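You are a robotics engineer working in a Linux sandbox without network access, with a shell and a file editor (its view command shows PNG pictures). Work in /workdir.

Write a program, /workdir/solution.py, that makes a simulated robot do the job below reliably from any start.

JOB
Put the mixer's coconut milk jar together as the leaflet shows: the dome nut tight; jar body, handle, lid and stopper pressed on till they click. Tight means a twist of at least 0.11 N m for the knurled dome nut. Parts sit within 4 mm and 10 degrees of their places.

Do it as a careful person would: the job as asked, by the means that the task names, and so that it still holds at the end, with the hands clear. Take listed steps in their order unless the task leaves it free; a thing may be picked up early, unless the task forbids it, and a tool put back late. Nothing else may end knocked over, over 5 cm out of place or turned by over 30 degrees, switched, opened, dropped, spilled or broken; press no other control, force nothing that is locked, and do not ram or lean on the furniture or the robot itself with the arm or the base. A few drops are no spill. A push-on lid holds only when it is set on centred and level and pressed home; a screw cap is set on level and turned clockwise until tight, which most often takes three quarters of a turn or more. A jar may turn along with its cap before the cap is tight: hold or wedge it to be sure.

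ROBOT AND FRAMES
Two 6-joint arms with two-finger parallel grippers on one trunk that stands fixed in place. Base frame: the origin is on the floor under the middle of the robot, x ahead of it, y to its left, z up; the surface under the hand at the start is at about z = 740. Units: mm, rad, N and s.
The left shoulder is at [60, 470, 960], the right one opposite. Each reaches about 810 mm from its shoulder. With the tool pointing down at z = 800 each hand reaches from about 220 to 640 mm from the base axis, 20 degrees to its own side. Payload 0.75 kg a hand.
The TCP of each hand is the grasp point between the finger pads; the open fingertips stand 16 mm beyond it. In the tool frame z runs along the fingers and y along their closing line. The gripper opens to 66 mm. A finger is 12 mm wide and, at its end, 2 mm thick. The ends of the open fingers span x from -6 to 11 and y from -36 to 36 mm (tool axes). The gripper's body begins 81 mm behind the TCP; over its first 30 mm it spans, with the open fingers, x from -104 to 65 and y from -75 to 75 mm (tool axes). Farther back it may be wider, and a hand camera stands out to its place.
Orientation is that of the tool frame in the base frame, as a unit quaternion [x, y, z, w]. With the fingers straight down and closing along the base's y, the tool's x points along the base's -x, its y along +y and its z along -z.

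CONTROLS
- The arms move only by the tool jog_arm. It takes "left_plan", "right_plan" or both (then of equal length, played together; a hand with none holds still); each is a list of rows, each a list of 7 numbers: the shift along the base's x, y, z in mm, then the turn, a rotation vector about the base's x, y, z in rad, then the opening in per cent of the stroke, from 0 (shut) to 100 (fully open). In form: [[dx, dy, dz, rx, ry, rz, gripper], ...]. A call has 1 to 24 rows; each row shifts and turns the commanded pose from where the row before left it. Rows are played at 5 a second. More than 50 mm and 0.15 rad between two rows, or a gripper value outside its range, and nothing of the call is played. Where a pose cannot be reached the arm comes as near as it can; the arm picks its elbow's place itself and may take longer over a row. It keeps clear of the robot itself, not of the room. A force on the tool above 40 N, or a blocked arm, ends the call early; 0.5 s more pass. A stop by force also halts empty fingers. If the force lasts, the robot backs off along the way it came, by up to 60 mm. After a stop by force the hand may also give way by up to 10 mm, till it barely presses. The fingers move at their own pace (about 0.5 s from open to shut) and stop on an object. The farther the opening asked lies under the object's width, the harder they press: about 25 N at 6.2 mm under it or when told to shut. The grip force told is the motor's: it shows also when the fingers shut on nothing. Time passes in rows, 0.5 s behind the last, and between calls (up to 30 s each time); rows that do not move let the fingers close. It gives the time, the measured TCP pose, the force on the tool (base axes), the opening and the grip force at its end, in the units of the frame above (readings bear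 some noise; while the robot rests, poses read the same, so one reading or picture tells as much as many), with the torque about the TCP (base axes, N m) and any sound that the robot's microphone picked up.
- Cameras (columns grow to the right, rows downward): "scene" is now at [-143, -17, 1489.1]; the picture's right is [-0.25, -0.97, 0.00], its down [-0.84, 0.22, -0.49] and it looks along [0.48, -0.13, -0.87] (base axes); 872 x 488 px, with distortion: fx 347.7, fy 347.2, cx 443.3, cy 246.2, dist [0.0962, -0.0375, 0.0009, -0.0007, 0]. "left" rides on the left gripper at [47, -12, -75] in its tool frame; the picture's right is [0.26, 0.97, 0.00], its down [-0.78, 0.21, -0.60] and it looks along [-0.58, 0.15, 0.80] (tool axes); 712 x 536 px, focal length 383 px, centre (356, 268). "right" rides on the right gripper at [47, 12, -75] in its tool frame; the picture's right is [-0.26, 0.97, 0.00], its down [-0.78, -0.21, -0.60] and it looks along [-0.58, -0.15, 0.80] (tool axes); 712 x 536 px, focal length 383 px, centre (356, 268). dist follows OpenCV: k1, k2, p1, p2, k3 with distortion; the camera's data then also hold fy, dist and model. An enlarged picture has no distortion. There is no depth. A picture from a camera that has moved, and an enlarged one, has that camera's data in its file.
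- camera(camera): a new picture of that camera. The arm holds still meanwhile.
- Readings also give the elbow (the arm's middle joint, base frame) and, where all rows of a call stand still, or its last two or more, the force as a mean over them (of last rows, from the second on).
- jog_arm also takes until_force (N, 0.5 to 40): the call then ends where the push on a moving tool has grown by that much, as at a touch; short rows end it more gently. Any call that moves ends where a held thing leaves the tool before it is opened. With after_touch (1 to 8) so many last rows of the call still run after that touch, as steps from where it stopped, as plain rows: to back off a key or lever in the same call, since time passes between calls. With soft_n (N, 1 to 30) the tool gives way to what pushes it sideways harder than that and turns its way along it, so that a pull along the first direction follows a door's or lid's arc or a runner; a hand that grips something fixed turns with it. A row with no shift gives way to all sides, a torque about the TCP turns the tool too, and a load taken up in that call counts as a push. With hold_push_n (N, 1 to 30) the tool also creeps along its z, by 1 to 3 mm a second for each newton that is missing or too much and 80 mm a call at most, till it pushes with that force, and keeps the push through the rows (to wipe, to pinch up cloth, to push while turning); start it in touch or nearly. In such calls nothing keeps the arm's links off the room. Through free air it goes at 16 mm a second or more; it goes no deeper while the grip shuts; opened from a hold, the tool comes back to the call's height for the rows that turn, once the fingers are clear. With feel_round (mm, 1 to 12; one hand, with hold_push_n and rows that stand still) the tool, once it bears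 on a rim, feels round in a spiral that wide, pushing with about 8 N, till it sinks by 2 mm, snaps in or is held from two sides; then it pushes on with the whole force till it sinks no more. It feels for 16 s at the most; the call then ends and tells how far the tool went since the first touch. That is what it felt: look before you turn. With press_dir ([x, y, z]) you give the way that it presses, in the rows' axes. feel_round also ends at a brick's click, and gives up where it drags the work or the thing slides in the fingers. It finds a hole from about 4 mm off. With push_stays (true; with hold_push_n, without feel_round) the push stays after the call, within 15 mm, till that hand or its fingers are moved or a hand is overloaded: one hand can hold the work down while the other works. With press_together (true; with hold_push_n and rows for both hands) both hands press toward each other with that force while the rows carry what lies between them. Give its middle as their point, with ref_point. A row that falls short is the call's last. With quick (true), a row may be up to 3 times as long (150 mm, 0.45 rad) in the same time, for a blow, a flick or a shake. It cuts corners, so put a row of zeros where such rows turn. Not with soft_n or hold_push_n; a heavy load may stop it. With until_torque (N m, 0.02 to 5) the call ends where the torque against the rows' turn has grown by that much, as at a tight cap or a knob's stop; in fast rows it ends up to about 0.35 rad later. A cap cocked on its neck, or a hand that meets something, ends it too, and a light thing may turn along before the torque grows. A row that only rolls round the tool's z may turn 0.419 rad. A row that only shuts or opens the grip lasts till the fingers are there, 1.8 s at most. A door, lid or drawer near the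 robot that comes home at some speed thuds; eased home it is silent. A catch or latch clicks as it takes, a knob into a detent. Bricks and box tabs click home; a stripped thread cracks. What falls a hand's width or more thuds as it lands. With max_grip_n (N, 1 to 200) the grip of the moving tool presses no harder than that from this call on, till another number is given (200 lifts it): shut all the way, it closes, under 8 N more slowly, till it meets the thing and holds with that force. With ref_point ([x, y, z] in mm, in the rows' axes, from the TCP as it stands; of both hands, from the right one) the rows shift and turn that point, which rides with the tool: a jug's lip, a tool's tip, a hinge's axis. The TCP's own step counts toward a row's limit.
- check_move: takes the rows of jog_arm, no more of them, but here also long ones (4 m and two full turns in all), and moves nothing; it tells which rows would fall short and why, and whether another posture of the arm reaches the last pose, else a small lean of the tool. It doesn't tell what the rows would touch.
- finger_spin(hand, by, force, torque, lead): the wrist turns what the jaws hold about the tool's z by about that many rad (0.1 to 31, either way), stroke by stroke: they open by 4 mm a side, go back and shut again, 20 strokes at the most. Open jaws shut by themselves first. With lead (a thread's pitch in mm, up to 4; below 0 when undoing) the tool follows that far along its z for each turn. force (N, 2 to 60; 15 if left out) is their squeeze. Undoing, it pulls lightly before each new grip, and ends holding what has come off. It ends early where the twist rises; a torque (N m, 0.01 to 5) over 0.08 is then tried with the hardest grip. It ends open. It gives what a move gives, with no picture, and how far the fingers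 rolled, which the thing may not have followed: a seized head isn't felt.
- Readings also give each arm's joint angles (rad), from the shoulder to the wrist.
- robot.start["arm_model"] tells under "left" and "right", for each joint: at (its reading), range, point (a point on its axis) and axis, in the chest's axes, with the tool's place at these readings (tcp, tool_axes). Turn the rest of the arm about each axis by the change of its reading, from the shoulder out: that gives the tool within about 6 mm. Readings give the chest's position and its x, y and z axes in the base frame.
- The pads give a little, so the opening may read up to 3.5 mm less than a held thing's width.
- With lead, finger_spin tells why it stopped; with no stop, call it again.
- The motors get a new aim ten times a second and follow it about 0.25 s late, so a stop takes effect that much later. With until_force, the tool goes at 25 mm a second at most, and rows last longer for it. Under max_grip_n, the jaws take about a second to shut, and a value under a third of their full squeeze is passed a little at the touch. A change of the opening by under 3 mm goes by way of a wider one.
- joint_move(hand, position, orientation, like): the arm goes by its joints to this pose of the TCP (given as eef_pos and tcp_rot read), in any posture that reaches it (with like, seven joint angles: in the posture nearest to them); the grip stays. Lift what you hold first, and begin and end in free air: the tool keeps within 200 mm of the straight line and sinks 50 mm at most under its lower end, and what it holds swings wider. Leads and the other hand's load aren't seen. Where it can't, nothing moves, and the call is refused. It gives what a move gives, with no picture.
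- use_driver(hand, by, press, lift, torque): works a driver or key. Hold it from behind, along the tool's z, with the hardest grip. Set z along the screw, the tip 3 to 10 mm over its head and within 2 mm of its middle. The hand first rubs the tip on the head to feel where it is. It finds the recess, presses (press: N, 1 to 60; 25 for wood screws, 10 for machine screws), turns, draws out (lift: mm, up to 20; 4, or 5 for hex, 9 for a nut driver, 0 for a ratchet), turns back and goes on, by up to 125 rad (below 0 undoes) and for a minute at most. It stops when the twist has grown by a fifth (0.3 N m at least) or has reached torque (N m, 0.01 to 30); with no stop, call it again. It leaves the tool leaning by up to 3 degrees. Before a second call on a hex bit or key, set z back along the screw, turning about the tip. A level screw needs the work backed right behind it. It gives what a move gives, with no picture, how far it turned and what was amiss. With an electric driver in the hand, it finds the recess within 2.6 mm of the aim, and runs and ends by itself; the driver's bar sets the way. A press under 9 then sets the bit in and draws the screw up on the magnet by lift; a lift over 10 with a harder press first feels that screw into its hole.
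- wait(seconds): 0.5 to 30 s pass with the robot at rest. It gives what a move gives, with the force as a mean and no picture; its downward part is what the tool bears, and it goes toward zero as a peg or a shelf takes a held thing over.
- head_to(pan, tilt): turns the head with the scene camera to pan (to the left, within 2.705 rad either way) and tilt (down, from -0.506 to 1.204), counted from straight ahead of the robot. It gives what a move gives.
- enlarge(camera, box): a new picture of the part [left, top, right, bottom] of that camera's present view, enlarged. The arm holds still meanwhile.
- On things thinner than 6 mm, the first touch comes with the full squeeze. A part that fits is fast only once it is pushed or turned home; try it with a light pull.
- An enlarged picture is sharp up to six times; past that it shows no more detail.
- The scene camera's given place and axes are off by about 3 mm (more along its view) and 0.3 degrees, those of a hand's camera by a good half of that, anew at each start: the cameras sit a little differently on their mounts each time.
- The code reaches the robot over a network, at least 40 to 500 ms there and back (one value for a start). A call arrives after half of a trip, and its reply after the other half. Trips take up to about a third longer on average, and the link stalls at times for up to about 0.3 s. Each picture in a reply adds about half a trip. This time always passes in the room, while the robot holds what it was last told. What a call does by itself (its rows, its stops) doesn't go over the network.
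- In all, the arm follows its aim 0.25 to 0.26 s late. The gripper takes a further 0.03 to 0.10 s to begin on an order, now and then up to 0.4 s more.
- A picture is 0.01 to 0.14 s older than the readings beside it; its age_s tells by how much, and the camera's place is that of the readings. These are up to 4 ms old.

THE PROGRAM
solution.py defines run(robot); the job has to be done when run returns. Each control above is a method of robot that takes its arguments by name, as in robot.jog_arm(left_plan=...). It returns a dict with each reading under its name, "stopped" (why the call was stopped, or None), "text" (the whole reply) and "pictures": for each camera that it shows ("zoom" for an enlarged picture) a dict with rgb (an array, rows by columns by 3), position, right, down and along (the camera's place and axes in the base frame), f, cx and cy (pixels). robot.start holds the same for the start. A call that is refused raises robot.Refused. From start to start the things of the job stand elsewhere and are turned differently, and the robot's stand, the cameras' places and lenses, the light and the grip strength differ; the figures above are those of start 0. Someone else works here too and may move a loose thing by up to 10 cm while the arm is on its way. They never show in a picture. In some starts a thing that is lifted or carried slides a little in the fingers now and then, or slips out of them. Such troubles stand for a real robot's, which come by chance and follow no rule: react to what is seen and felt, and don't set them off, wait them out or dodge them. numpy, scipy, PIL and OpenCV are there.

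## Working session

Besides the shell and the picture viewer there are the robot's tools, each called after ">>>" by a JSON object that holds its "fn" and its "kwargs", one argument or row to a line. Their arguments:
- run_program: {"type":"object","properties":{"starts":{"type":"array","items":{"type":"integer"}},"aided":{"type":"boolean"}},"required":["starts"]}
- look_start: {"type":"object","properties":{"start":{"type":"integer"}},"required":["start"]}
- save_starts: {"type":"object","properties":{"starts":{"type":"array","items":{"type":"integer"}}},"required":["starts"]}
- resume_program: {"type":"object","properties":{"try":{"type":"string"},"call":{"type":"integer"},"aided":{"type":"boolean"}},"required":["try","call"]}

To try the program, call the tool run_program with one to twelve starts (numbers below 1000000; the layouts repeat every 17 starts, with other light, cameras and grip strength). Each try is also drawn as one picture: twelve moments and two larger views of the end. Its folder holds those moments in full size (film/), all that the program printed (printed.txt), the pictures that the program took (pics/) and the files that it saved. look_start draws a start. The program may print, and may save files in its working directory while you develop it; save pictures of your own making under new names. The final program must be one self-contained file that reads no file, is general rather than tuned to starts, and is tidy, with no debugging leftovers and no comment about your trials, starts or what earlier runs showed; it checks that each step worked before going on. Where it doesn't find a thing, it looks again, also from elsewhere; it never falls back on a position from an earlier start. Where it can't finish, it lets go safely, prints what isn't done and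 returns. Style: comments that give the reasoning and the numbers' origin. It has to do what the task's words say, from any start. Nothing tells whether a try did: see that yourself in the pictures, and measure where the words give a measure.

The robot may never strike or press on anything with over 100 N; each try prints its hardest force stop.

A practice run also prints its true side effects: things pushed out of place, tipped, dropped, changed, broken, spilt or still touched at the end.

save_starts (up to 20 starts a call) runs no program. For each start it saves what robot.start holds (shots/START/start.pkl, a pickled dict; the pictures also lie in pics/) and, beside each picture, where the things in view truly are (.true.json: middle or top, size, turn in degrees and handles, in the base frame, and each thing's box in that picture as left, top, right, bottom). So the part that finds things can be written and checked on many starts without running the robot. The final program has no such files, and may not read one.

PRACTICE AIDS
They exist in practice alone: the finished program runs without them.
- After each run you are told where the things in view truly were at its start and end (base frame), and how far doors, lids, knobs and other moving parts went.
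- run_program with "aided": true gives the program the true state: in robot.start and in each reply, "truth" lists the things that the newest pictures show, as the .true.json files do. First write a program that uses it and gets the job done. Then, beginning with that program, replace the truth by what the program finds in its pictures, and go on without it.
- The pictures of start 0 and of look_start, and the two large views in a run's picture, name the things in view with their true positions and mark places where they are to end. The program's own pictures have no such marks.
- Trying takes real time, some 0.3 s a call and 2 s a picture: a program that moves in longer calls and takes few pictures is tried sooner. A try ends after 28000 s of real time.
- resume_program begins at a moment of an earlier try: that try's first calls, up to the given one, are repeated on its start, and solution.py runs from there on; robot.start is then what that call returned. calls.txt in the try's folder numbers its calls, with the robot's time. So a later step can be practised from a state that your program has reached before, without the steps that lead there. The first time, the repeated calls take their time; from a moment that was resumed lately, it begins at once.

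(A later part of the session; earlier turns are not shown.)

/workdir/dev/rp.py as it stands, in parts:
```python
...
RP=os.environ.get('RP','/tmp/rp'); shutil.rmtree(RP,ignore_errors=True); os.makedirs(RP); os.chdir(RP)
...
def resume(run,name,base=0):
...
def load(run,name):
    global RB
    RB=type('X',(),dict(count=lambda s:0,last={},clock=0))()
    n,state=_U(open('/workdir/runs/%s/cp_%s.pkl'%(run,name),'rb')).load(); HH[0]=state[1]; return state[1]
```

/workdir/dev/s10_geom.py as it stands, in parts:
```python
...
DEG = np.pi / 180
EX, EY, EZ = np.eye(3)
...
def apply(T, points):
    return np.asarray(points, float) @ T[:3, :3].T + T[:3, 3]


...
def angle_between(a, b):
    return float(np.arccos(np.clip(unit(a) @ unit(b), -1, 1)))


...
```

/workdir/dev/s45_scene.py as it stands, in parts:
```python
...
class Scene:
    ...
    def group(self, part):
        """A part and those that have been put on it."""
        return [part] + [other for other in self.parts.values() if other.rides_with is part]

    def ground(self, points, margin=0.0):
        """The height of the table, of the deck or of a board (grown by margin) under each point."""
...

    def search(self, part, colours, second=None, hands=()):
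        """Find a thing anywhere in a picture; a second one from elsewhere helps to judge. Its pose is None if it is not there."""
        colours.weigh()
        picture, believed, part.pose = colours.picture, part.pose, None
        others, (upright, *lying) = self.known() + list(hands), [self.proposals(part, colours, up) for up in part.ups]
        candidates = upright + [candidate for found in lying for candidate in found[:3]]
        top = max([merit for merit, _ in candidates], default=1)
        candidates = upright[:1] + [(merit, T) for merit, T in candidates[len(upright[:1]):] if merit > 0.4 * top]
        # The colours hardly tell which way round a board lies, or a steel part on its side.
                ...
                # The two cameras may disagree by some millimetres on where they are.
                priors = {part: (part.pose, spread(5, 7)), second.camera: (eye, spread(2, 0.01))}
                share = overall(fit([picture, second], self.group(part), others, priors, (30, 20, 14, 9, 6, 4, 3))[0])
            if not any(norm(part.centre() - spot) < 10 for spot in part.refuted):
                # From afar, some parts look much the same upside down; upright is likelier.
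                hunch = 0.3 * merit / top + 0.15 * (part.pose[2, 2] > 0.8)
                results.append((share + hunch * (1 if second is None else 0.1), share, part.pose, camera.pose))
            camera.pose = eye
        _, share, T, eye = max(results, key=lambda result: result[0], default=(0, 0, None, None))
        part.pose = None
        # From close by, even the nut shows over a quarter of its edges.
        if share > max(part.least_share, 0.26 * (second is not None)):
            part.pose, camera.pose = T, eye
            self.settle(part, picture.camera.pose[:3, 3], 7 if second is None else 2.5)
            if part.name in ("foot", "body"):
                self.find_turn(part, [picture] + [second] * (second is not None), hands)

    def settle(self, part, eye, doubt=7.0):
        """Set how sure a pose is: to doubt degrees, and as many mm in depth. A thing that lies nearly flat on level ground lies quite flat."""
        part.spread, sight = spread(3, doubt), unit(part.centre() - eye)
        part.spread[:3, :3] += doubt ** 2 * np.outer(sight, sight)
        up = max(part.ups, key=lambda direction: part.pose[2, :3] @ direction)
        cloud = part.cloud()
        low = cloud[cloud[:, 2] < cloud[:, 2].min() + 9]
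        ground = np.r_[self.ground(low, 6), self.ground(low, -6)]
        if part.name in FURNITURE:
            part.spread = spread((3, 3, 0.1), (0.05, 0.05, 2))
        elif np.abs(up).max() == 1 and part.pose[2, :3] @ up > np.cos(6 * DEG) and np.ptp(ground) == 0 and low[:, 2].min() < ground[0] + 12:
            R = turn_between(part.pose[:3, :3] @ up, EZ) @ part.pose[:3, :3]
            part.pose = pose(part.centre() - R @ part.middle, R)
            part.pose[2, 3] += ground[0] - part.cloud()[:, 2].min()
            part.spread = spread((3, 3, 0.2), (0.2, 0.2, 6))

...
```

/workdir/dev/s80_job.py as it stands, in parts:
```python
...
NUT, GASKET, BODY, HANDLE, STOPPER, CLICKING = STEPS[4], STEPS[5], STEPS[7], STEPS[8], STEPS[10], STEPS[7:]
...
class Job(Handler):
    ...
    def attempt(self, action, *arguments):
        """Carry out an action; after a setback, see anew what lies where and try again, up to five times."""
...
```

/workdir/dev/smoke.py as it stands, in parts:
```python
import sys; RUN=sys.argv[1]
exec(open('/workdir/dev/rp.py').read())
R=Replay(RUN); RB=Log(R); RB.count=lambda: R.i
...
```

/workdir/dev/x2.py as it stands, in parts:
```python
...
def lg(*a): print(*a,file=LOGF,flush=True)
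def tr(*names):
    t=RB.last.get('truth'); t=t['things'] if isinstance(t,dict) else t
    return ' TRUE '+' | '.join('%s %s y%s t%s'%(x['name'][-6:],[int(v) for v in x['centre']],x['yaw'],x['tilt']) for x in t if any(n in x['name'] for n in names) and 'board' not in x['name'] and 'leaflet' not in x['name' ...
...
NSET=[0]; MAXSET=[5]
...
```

```bash
cd /workdir; grep -h SETBACK runs/04[6-9]_start*/log.txt runs/05*_start*/log.txt | sed 's/SETBACK #[0-9]* //; s/stopped in row [0-9]* ([a-z]* hand): //; s/; the commanded.*one//; s/(the readings[^)]*)//' | grep -v injected | sort | uniq -c | sort -rn | cut -c1-220; cat dev/s30_kin.py | sed -n 1,82p
```

```text
      8 the gasket catches on its way down @ ['fit_part', 'put_on', 'insert']
      6 no hand has a way to bring the sleeve to its place @ ['fit_part', 'put_on', 'fetch', 'plan']
      5 the stopper is not where it was @ ['fit_part', 'put_on', 'fetch', 'inspect']
      5 the spacer is not where it was @ ['fit_part', 'put_on', 'fetch', 'take', 'expect']
      5 the right arm was stopped: the arm was blocked (hand on something outside) @ ['fit_part', 'put_on', 'fetch', 'inspect', 'view', 'travel', 'follow', 'play']
      5 the right arm cannot reach that far @ ['fit_part', 'put_on', 'fetch', 'joints_for']
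      5 the foot is not where it was @ ['fit_part', 'put_on', 'insert', 'watch', 'expect']
      5 no hand has a way to bring the gasket to its place @ ['fit_part', 'put_on', 'fetch', 'plan']
      5 no hand has a way to bring the bush to its place @ ['fit_part', 'put_on', 'fetch', 'plan']
      4 the sleeve is not where it was @ ['fit_part', 'put_on', 'fetch', 'take', 'expect']
      4 the gasket is not in its seat @ ['fit_part']
      3 the two-armed beater is not where it was @ ['fit_part', 'put_on', 'fetch', 'inspect']
      3 the right arm was stopped: the force on the tool passed its limit at 40 N  @ ['fit_part', 'put_on', 'fetch', 'take', 'grip', 'play']
      3 the nut slid in the fingers @ ['fit_part', 'put_on', 'fetch', 'take']
      3 the gasket is not where it was @ ['fit_part', 'put_on', 'fetch', 'take', 'expect']
      3 the foot is not where it was @ ['site_foot', 'fetch', 'take', 'expect']
      3 the foot is not where it was @ ['fit_part', 'tighten', 'expect']
      3 the body is not where it was @ ['fit_part', 'put_on', 'fetch', 'inspect']
      3 no hand has a way to bring the body to its place @ ['fit_part', 'put_on', 'fetch', 'plan']
      2 the right arm was stopped: the held thing left the tool @ ['fit_part', 'put_on', 'fetch', 'carry', 'travel', 'follow', 'play']
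      2 the right arm cannot reach that far @ ['fit_part', 'put_on', 'insert', 'aim', 'line', 'joints_for']
      2 the left arm was stopped: the held thing left the tool @ ['fit_part', 'put_on', 'fetch', 'carry', 'travel', 'follow', 'play']
      2 the left arm cannot reach that far @ ['fit_part', 'put_on', 'fetch', 'take', 'aim', 'line', 'joints_for']
      2 the fingers missed the nut @ ['fit_part', 'put_on', 'fetch', 'take']
      2 no hand has a way to bring the stopper to its place @ ['fit_part', 'put_on', 'fetch', 'plan']
      2 no hand has a way to bring the nut to its place @ ['fit_part', 'put_on', 'fetch', 'plan']
      2 no hand has a way to bring the handle to its place @ ['fit_part', 'put_on', 'fetch', 'plan']
      1 there is no free way for the right arm @ ['fit_part', 'put_on', 'fetch', 'carry', 'travel', 'plan_route']
      1 the stopper is nowhere to be seen @ ['fit_part', 'put_on', 'fetch', 'inspect', 'hunt']
      1 the stopper is not where it was @ ['fit_part', 'put_on', 'fetch', 'take', 'expect']
      1 the stopper is not in its seat @ ['fit_part']
      1 the sleeve is not where it was @ ['fit_part', 'put_on', 'fetch', 'inspect']
      1 the sleeve is not in its seat @ ['fit_part']
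      1 the sleeve catches on its way down @ ['fit_part', 'put_on', 'insert']
      1 the right arm was stopped: the held thing left the tool @ ['fit_part', 'put_on', 'fetch', 'follow', 'play']
      1 the right arm cannot reach that far @ ['fit_part', 'put_on', 'fetch', 'set_down', 'let_go', 'back_off', 'line', 'joints_for']
      1 the nut is not where it was @ ['fit_part', 'put_on', 'fetch', 'take', 'expect']
      1 the nut is not where it was @ ['fit_part', 'put_on', 'fetch', 'inspect']
      1 the lid is not where it was @ ['fit_part', 'put_on', 'fetch', 'take', 'expect']
      1 the left arm was stopped: the held thing left the tool @ ['fit_part', 'put_on', 'fetch', 'travel', 'follow', 'play']
      1 the handle is not where it was @ ['fit_part', 'push_home', 'hover', 'expect']
      1 the foot is not where it was @ ['site_foot', 'set_down', 'check_hold', 'expect']
      1 the foot is not where it was @ ['site_foot', 'fetch', 'take', 'check_hold', 'expect']
# ---------------------------------------------------------------------------
# Arm kinematics. Link lengths are those that reproduce the TCP readings from
# the joint readings; the left arm mirrors the right one in joints 1, 4 and 6.
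# ---------------------------------------------------------------------------
SIDE = {"right": 1, "left": -1}
UPPER_ARM, ELBOW_SET, FOREARM, HAND = 300.0, 59.55, 300.0, 199.8
JOINT_LOW = np.array([-3.054, -1.815, 0.035, -3.054, -1.832, -3.054])
JOINT_HIGH = np.array([3.054, 1.221, 3.106, 3.054, 2.199, 3.054])


def shoulder(side):
    return np.array([60.0, -470.0 * side, 960.0])


def chain(side, q):
    """The tool's pose, and each joint's axis and a point on it."""
    R, p, axes, points = np.eye(3), shoulder(side), [], []
    links = ((0, 0, 0), (ELBOW_SET, 0, UPPER_ARM), (0, 0, FOREARM), (0, 0, 0), (0, 0, 0), (0, 0, HAND))
    for angle, axis, link in zip(q, (side * EZ, EY, EY, side * EZ, EY, side * EZ), links):
        axes.append(R @ axis)
        points.append(p)
        R = R @ rot(axis * angle)
        p = p + R @ link
    return pose(p, R), np.array(axes), np.array(points)


def forward(side, q):
    return chain(side, q)[0]


def jacobian(side, q, point=None):
    """Shift (of the TCP, or of a point that rides with it) and turn for each joint's turn."""
    T, axes, points = chain(side, q)
    return np.vstack([np.cross(axes, (T[:3, 3] if point is None else point) - points).T, axes.T])


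def inverse(side, T):
    """Joint angles for one tool pose or many, elbow up and wrist bent down; nan beyond the arm's length."""
    x, y, z = np.moveaxis(T[..., :3, 3] - HAND * T[..., :3, 2] - shoulder(side), -1, 0)
    upper, set_angle = np.hypot(UPPER_ARM, ELBOW_SET), np.arctan2(ELBOW_SET, UPPER_ARM)
    with np.errstate(invalid="ignore"):
        bend = np.arccos((x * x + y * y + z * z - upper ** 2 - FOREARM ** 2) / (2 * upper * FOREARM))
    lean = np.arctan2(np.hypot(x, y), z) - np.arctan2(FOREARM * np.sin(bend), upper + FOREARM * np.cos(bend))
    waist = np.arctan2(y, x)
    R = turns(EY, -lean - bend) @ turns(EZ, -waist) @ T[..., :3, :3]
    return np.stack([side * waist, lean - set_angle, bend + set_angle, side * np.arctan2(R[..., 1, 2], R[..., 0, 2]),
                     np.arccos(np.clip(R[..., 2, 2], -1, 1)), side * np.arctan2(R[..., 2, 1], -R[..., 2, 0])], axis=-1)


def within_reach(side, T):
    """Where the wrist would be too far out, lean the tool about its TCP towards the shoulder, by up to 6 degrees."""
    wrist = T[:3, 3] - HAND * T[:3, 2] - shoulder(side)
    axis = np.cross(T[:3, 2], unit(wrist))
    angle = np.clip((norm(wrist) - 601) / (HAND * norm(axis) + 1), 0, 6 * DEG)
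    return pose(T[:3, 3], rot(unit(axis) * angle) @ T[:3, :3])


def awkwardness(q):
    """How ill a posture suits fine work; inf if it leaves no room to correct a few degrees in any joint."""
    with np.errstate(invalid="ignore"):
        possible = np.all((q > [-2.4, -1.2, 0.6, -1.9, 0.35, -2.85]) & (q < [2.4, 1.12, 2.7, 1.9, 2.08, 2.85]), axis=-1)
    stretch, straight_wrist = np.maximum(1.05 - q[..., 2], 0) / 0.2, np.maximum(0.8 - q[..., 4], 0) / 0.4
    return np.where(possible, stretch ** 2 + straight_wrist ** 2 + 0.02 * q[..., 5] ** 2, np.inf)


def raised(side, q, rise):
    """The posture with the hand so much higher, and drawn in towards the shoulder where the arm is too short."""
    T = shifted(forward(side, q), EZ * rise)
    wrist = T[:3, 3] - HAND * T[:3, 2] - shoulder(side)
    reach = np.sqrt(max(590.0 ** 2 - wrist[2] ** 2, 200.0 ** 2))
    high = inverse(side, shifted(T, -unit(wrist * [1, 1, 0]) * max(norm(wrist[:2]) - reach, 0)))
    return q if rise <= 0 else np.clip(high, JOINT_LOW + 0.05, JOINT_HIGH - 0.05)


def facing(side, q, target):
    """The posture with the wrist where it is and the fingers pointing at a target, which the camera then sees."""
    T = forward(side, q)
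    wrist = T[:3, 3] - HAND * T[:3, 2]
    R = turn_between(T[:3, 2] - 0.03 * T[:3, 0], target - wrist) @ T[:3, :3]
    aimed = inverse(side, pose(wrist + HAND * R[:, 2], R))
    aimed[5] = q[5] + wrap(aimed[5] - q[5])
    return np.clip(aimed, JOINT_LOW + 0.05, JOINT_HIGH - 0.05)
```

```bash
cd /workdir; F='s/TRUE//; s/  */ /g; s/\[ /[/g'; sed -n '/INJECT/,$p' runs/054_start79/log.txt | sed "$F" | cut -c1-230 | head -16; cat dev/pn.py; cat dev/mock.py; ls runs/054_start79/look*
```

```text
 INJECT drop [369. -269. 818.] y-32 t1 rows 4 10
 after l bush [365, -263, 756] y-82.0 t0
SETBACK #63 injected drop of bush @ ['fit_part', 'put_on', 'fetch']
RECOVER #63
SURVEY L15 #70 foot [470. -141. 779.] y75 t0; bush [370. -266. 757.] y0 t1; four-a [350. -434. 763.] y-80 t0; spacer [390. -294. 763.] y-80 t0; two-ar [429. -420. 763.] y-79 t0; nut [369. -104. 750.] y-0 t0; gasket [579. -364. 755
===== bush #70 t101
 L16 #72 r 2.5mm 0.6d | foot 0.92/152 0.7mm 0.4d | bush 0.91/49 1.6mm 1.4d 
 INSPECT L17 #75 3s bush [370. -266. 755.] y0 t1 -> [370. -266. 755.] y0 t1 l bush [365, -263, 756] y-82.0 t0
SETBACK #75 no hand has a way to bring the bush to its place @ ['fit_part', 'put_on', 'fetch', 'plan']
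RECOVER #75
SURVEY L18 #82 foot [469. -141. 779.] y75 t0; bush [371. -266. 755.] y0 t1; four-a [350. -434. 763.] y-80 t0; spacer [390. -294. 763.] y-80 t0; two-ar [429. -419. 763.] y-79 t0; nut [369. -104. 750.] y-0 t0; gasket [579. -364. 755
===== bush #82 t117
 L19 #84 r 2.5mm 0.5d | foot 0.93/163 0.7mm 0.3d | bush 0.93/45 1.3mm 0.2d 
 INSPECT L20 #87 2s bush [370. -266. 755.] y0 t1 -> [370. -266. 755.] y0 t1 l bush [365, -263, 756] y-82.0 t0
SETBACK #87 no hand has a way to bring the bush to its place @ ['fit_part', 'put_on', 'fetch', 'plan']
RECOVER #87
import sys; ARGS=sys.argv[1:]
__name__='x'; exec(open('/workdir/dev/pl.py').read())
def ready(s,upto):
    H=FakeJob(s); H.site_foot()
    for st in STEPS:
        if st.name==upto: return H,st
        p=H.scene[st.name]; yaw=None
        if st is BODY: yaw=2*np.pi/4*np.argmin(H.body_turn_costs())
        H.brought[st]=inv(H.foot.world())@H.seat(st,yaw); H.attach(st)
def scatter(H,p,rng,rmin,rmax,ups):
    room=Room(H.scene,[p])
    for _ in range(500):
        R=rot(EZ*rng.uniform(0,7))@turn_between(unit(ups[rng.integers(len(ups))]),EZ); r=rng.uniform(rmin,rmax)
        c=H.foot.pose[:3,3]+heading(rng.uniform(0,7))*r
        p.pose=pose(c-R@p.middle,R); cl=p.cloud(); p.pose[2,3]+=(H.scene.ground(cl)-cl[:,2]).max()
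        cl=p.cloud(); g=H.scene.ground(cl)
        if np.ptp(g)==0 and cl[:,0].min()>H.scene.edge and cKDTree(room.points[room.points[:,2]<cl[:,2].max()+3,:2]).query(cl[:,:2])[0].min()>3: return r
if ARGS:
  name=ARGS[0]; rng=np.random.default_rng(1)
  for s in map(int,ARGS[1:]):
    H,st=ready(s,name); p=H.scene[name]
    for k in range(5):
        r=scatter(H,p,rng,*{'handle':(80,170),'stopper':(75,140),'lid':(120,160),'nut':(65,110)}[name],{'handle':[EY,-EY],'stopper':p.ups[:3],'nut':p.ups,'lid':[EZ]}[name]); t=time.time()
        try: m,c=Planner(H.scene,H.arms,p).plan(H.goals(st)); res='%.0f %d'%(c,len(m))
        except Setback: res='FAIL'
        print(s,name,'r %.0f'%r,(p.centre()-H.foot.pose[:3,3]).round(),where(p),res,'%.0fs'%(time.time()-t),flush=True)
def mock():
    def follow(a,path,free=True,push=0):
        if len(path): a.q=np.array(path[-1]); a.width=a.opening; a.update()
    Arm.follow=follow; Arm.play=lambda a,c: setattr(a,'width',a.opening)
    def look(H,arm,*a,**k): H.pictures=[]; return {}
    Handler.look=look
runs/054_start79/look001.jpg
runs/054_start79/look002.jpg
runs/054_start79/look003.jpg
runs/054_start79/look004.jpg
runs/054_start79/look005.jpg
runs/054_start79/look006.jpg
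runs/054_start79/look007.jpg
runs/054_start79/look008.jpg
runs/054_start79/look009.jpg
runs/054_start79/look010.jpg
runs/054_start79/look011.jpg
runs/054_start79/look012.jpg
runs/054_start79/look013.jpg
runs/054_start79/look014.jpg
runs/054_start79/look015.jpg
runs/054_start79/look016.jpg
runs/054_start79/look017.jpg
runs/054_start79/look018.jpg
runs/054_start79/look019.jpg
runs/054_start79/look020.jpg
runs/054_start79/look021.jpg
runs/054_start79/look022.jpg
runs/054_start79/look023.jpg
runs/054_start79/look024.jpg
runs/054_start79/look025.jpg
runs/054_start79/look026.jpg
runs/054_start79/look027.jpg
runs/054_start79/look028.jpg
runs/054_start79/look029.jpg
```

```bash
cd /workdir; F='s/TRUE//; s/  */ /g; s/\[ /[/g'; for f in $(grep -l 'held thing left' runs/0[3-5]*/log.txt); do echo "--- $f"; n=$(grep -n 'STOP.*held thing left' $f | cut -d: -f1); for k in $n; do head -$k $f | grep 'TOOK\|PLAN' | tail -2 | sed "$F" | sed 's/q \[.*inhand \[[^]]*\]//' | cut -c1-150; sed -n "${k}p" $f | cut -c1-60; tail -n +$k $f | grep -m1 'INSPECT' | sed "$F" | cut -c1-170; done; done 2>/dev/null | head -70
```

```text
--- runs/048_start46/log.txt
 PLAN body 3.2s cost 13.6 (l 160 11>12 [325. -91.])
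 TOOK w7.3  [552. 80. 821.] y24 t4 r body [554, 78, 822] y22.0 t4
  #636 STOP stopped in row 8 (left hand): the held thing lef
 INSPECT L152 #647 7s body NONE -> [764. 494. 793.] y-105 t0 ['0.38 t1', '0.39 t2', '0.35 t1', '0.33 t2'] r body [513, 134, 798] y42.0 t83
--- runs/049_start61/log.txt
 PLAN foot 7.1s cost 7.3 (r 226 10>10 [373. -168.])
 TOOK w6.2  [357. -193. 802.] y-97 t0 r foot [358, -194, 802] y174.0 t0
  #353 STOP stopped in row 1 (right hand): the held thing le
 INSPECT L86 #366 1s gasket [630. -399. 754.] y-3 t13 -> [630. -399. 754.] y-3 t13 ['0.91 t13', '0.90 t13'] gasket [631, -399, 754] y103.0 t13
--- runs/050_start53/log.txt
 PLAN gasket 6.0s cost 9.9 (r 159 0>0 [307. -84.])
 TOOK w6.1  [536. -413. 782.] y-8 t0 gasket [534, -417, 782] y144.0 t0
  #402 STOP stopped in row 13 (right hand): the held thing l
 INSPECT L99 #415 2s gasket [427. -281. 756.] y0 t0 -> [427. -281. 756.] y0 t0 ['0.96 t0', '0.96 t0'] gasket [426, -283, 756] y89.0 t0
 PLAN gasket 5.8s cost 9.9 (r 269 0>0 [306. -83.])
 TOOK w5.8  [427. -280. 785.] y-65 t0 gasket [426, -282, 786] y88.0 t0
  #433 STOP stopped in row 7 (right hand): the held thing le
 INSPECT L106 #446 2s gasket [419. -261. 763.] y-0 t10 -> [420. -261. 764.] y3 t10 ['0.94 t10', '0.93 t10'] gasket [419, -263, 764] y90.0 t10
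--- runs/050_start78/log.txt
 PLAN lid 2.9s cost 17.8 (l 162 40>50 [363. -198.])
 TOOK w36.9  [425. 183. 788.] y-89 t11 ar lid [427, 186, 789] y34.0 t11
  #694 STOP stopped in row 8 (left hand): the held thing lef
 INSPECT L159 #707 6s lid [435. 192. 763.] y-1 t10 -> [434. 192. 763.] y0 t10 ['0.93 t10', '0.93 t10', '0.61 t170', '0.61 t170'] ar lid [437, 194, 763] y44.0 t10
--- runs/054_start74/log.txt
 PLAN foot 7.1s cost 7.0 (r 93 0>0 [327. -168.])
  #31 STOP stopped in row 1 (right hand): the held thing lef
 INSPECT L10 #44 2s foot [351. -224. 779.] y16 t0 -> [351. -224. 779.] y16 t0 r foot [351, -226, 779] y-74.0 t0
 PLAN lid 4.8s cost 15.1 (l 231 40>40 [318. -185.])
 TOOK w36.9  [369. 165. 790.] y-87 t1 ar lid [368, 164, 791] y62.0 t0
  #794 STOP stopped in row 8 (left hand): the held thing lef
 INSPECT L194 #807 2s lid [385. 155. 767.] y-0 t0 -> [385. 155. 767.] y-0 t0 ar lid [385, 153, 767] y61.0 t0
--- runs/054_start76/log.txt
 PLAN nut 3.1s cost 8.6 (r 17 0>0 [330. -48.])
 TOOK w23.4  [558. -174. 775.] y26 t1 me nut [550, -171, 776] y-98.0 t0
  #229 STOP stopped in row 7 (right hand): the held thing le
 INSPECT L65 #242 7s nut [385. -129. 750.] y0 t0 -> [384. -128. 753.] y0 t9 me nut [377, -126, 752] y-119.0 t86
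```

```bash
cd /workdir/dev; mkdir -p old/c13 && cp s[0-9][0-9]_*.py x2.py einj.py old/c13/; cat sub.py; sed -n 1,30p s10_geom.py
cat > /tmp/t1.py <<'E'
import sys; ARGS=sys.argv[1:]
exec(open('/workdir/dev/rp.py').read())
import inspect as I
src=open('/workdir/dev/s45_scene.py').read()
a=src.index('    def search('); b=src.index('    def settle(')
body=src[a:b].replace("        _, share, T, eye = max(","        if second is not None and part.name=='nut':\n            lg('   CAND',' '.join('%.2f/t%.0f/h%.0f'%(r[1],angle_between(r[2][:3,2],EZ)/DEG,apply(r[2],part.points)[:,2].min()-self.ground(r[2][:3,3])) for r in sorted(results,key=lambda r:-r[0])[:9]),tr('nut'))\n        _, share, T, eye = max(")
exec('class X:\n'+body); Scene.search=X.search
for run in ARGS:
    H=resume(run,'nut'); lg(run)
    try: H.attempt(H.fit_part,NUT)
    except (Ended,RuntimeError) as e: pass
    NSET[0]=0
LOGF.flush(); print(''.join(l for l in open(RP+'/log.txt') if 'CAND' in l or 'start' in l))
E
(RP=/tmp/rp1 OMP_NUM_THREADS=1 python3 /tmp/t1.py 054_start76 054_start69 054_start75 > /tmp/o1 2>&1 & RP=/tmp/rp2 OMP_NUM_THREADS=1 python3 /tmp/t1.py 054_start77 054_start71 054_start73 >/tmp/o2 2>&1; wait); cat /tmp/o1 /tmp/o2 | grep 'CAND\|start\|Error' | cut -c1-250
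```

```text
def sub(f,a,b):
    s=open(f).read(); assert s.count(a)==1,(f,a,s.count(a)); open(f,'w').write(s.replace(a,b))
from copy import deepcopy

import cv2
import numpy as np
from scipy.linalg import block_diag
from scipy.spatial import ConvexHull, cKDTree
from scipy.spatial.transform import Rotation


class Setback(Exception):
    """A step did not go as planned."""


# ---------------------------------------------------------------------------
# Poses are 4 x 4 matrices; lengths are in mm, angles in rad.
# ---------------------------------------------------------------------------
DEG = np.pi / 180
EX, EY, EZ = np.eye(3)
TABLE_Z = 740.0


def unit(v):
    v = np.asarray(v, float)
    return v / np.maximum(np.linalg.norm(v, axis=-1, keepdims=True), 1e-12)


def norm(v):
    return float(np.linalg.norm(v))


nut nut 054_start77
   CAND 0.46/t1/h-2 0.46/t1/h-2 0.46/t1/h-2 0.45/t1/h-2 0.35/t174/h-1 0.34/t173/h-1 0.24/t11/h-1 0.25/t169/h-1 0.23/t86/h-3  TRUE me nut [536, -207, 762] y15.0 t0
   CAND 0.16/t5/h73 0.00/t0/h0 0.00/t0/h0 0.00/t0/h0 0.00/t90/h0 0.00/t90/h0 0.00/t90/h0 0.00/t90/h0 0.00/t90/h0  TRUE me nut [321, 29, 752] y-13.0 t86
   CAND 0.33/t14/h6 0.33/t105/h0 0.30/t11/h7 0.30/t87/h6 0.30/t100/h0 0.26/t97/h0 0.26/t89/h3 0.25/t99/h1 0.24/t6/h1  TRUE me nut [321, 29, 752] y-13.0 t86
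   CAND 0.45/t85/h-1 0.38/t94/h-1 0.37/t84/h-0 0.36/t13/h4 0.37/t90/h1 0.35/t4/h3 0.36/t169/h-2 0.35/t94/h1 0.34/t84/h-1  TRUE me nut [321, 29, 752] y-13.0 t86
   CAND 0.38/t91/h-2 0.37/t91/h-2 0.34/t90/h-1 0.31/t86/h-0 0.29/t91/h1 0.23/t87/h0 0.22/t2/h0 0.21/t2/h3 0.23/t175/h-2  TRUE me nut [498, -223, 764] y-129.0 t86
   CAND 0.49/t2/h-1 0.50/t2/h-1 0.39/t173/h-2 0.39/t173/h-2 0.30/t7/h0 0.28/t2/h1 0.29/t85/h-3 0.27/t98/h-4 0.26/t10/h-1  TRUE me nut [452, -249, 762] y173.0 t0
054_start71
   CAND 0.52/t1/h-2 0.52/t2/h-2 0.53/t2/h-2 0.43/t173/h-0 0.32/t89/h-4 0.27/t5/h-1 0.27/t85/h-2 0.26/t4/h0 0.26/t97/h-2  TRUE me nut [546, -449, 762] y-49.0 t0
054_start73
   CAND 0.44/t2/h-2 0.44/t3/h-2 0.44/t3/h-2 0.44/t1/h-2 0.38/t173/h-1 0.38/t173/h-2 0.37/t173/h-1 0.26/t96/h-4 0.25/t92/h-3  TRUE me nut [312, -159, 750] y-25.0 t0
```

```bash
cat /tmp/o1 | cut -c1-300 | tail -20; cd /workdir; grep -h 'INSPECT.* nut ' runs/04[6-9]_start*/log.txt runs/05*_start*/log.txt | sed 's/.*-> //; s/\[[^]]*\]//g; s/y[-0-9.]*//g; s/TRUE me nut//' | awk '{print $1,$NF}' | sort | uniq -c | sort -rn
```

```text
the right arm was stopped: stopped in row 7 (right hand): the held thing left the tool; the commanded pose is now the measured one
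the fingers missed the nut
the nut slid in the fingers
the right arm cannot reach that far
the right arm cannot reach that far
the right arm cannot reach that far
Traceback (most recent call last):
  File "/tmp/t1.py", line 10, in <module>
    try: H.attempt(H.fit_part,NUT)
         ~~~~~~~~~^^^^^^^^^^^^^^^^
  File "<string>", line 2349, in attempt
Setback: too many setbacks
     38 t0 t0
      8 t90 t86
      5 t1 t0
      3 t180 t180
      2 t82 t86
      2 t2 t0
      1 t97 t90
      1 t90 t180
      1 t9 t86
      1 t89 t180
      1 t85 t86
      1 t3 t0
      1 t17 t20
      1 t14 t86
      1 NONE t86
```

```bash
cd /workdir; cat > /tmp/a.py <<'E'
import pickle,numpy as np,glob,re
np.set_printoptions(precision=1,suppress=True,linewidth=200)
free=[];pre=[];lifts=[]
for d in sorted(glob.glob('runs/05[04]_start*')+glob.glob('runs/04[6-9]_start*')):
    try: L=pickle.load(open(d+'/log.pkl','rb')); T=open(d+'/log.txt').read().split('\n')
    except Exception as e: continue
    for j,l in enumerate(T):
        if l.startswith(' TOOK'):
            Ls=[x for x in T[:j] if x.startswith('  L') or 'PLAN' in x or 'RECONS' in x]
            if 'RECONS' in Ls[-2] or 'AIR' in [x for x in Ls if 'PLAN' in x][-1]: continue
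            name=[x for x in Ls if 'PLAN' in x][-1].split()[1]
            ns=[int(re.search(r'#(\d+)',x).group(1)) for x in Ls[-3:]]
            h='right' if Ls[-1].split()[2]=='r' else 'left'
            J=lambda a,b:[L[i][2][h+'_contact_force'][2] for i in range(a,b) if L[i][0]=='jog_arm']
            free+= [(f,d[5:],name) for f in J(ns[0]-1,ns[1]-1)]
            seq=J(ns[1]-1,ns[2]); pre.append((max(seq[:-2]),d[5:],name,np.array(seq)))
f=np.array([x[0] for x in free]); print(len(f),np.percentile(f,[50,90,99,99.9,100]), sorted(free)[-6:])
pre.sort(key=lambda x:-x[0]); print(len(pre),np.percentile([p[0] for p in pre],[50,75,90]))
for p in pre[:22]: print(*p)
E
python3 /tmp/a.py
```

```text
Traceback (most recent call last):
  File "/tmp/a.py", line 16, in <module>
    seq=J(ns[1]-1,ns[2]); pre.append((max(seq[:-2]),d[5:],name,np.array(seq)))
                                      ~~~^^^^^^^^^^
ValueError: max() iterable argument is empty
```

```bash
cd /workdir; sed -i 's/seq=J(ns\[1\]-1,ns\[2\]); pre.append((max(seq\[:-2\])/seq=J(ns[1]-1,ns[2]); pre.append((max(seq[:-2],default=-9)/' /tmp/a.py; python3 /tmp/a.py
```

```text
849 [1.6 2.8 3.4 3.9 4. ] [(3.5, '054_start80', 'gasket'), (3.5, '054_start80', 'nut'), (3.7, '046_start36', 'sleeve'), (3.7, '049_start61', 'sleeve'), (3.9, '054_start69', 'foot'), (4.0, '050_start55', 'bush')]
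446 [2.4 2.8 3.3]
23.6 054_start70 bush [ 9.3 12.1 17.4 18.6 23.6  9.3 -4.4]
17.8 050_start52 sleeve [12.  11.1 14.7 16.6 17.8  7.6 -4.9]
8.3 046_start37 gasket [ 5.2  7.3  8.3  8.   2.9  0.4 -5.2]
7.6 049_start61 sleeve [ 5.5 -0.1  7.6  3.6  5.3  2.3 -6.4]
7.1 054_start76 nut [ 7.1  0.1 -0.7 -0.7 -5. ]
6.8 046_start35 lid [ 6.8  0.2  0.5 -5.2]
4.7 054_start71 lid [ 4.7  0.4  0.2 -0.6  1.2  1.3 -5.1]
4.5 046_start35 stopper [ 4.5 -0.2 -6.1]
4.5 054_start74 lid [ 4.5  0.7  1.  -6. ]
4.5 054_start75 nut [ 4.5  0.6  0.  -5.8]
4.2 050_start53 nut [ 4.2 -0.5 -0.1 -5.6]
4.0 050_start55 lid [ 4.   0.  -1.7 -0.4 -4.9]
3.9 046_start36 nut [ 3.9  0.3 -5.9]
3.9 049_start59 four-armed [ 3.9  0.1 -5.2]
3.9 050_start67 spacer [ 3.9 -1.8 -1.5 -4.3]
3.8 049_start61 lid [ 2.6  1.9  2.9  2.7  3.8  1.6 -5.4]
3.8 050_start65 bush [ 3.8 -0.1  0.2 -0.9  0.  -5.4]
3.6 049_start62 foot [ 3.6 -0.4 -0.1 -6.4]
3.6 054_start77 nut [ 3.6  0.2  0.2 -5.6]
3.6 054_start80 sleeve [ 3.6 -1.8  0.2 -1.4  0.1 -3.7]
3.5 046_start35 nut [ 3.5 -1.3 -0.4 -5.2]
3.5 046_start36 body [ 3.5  0.5 -6.7]
```

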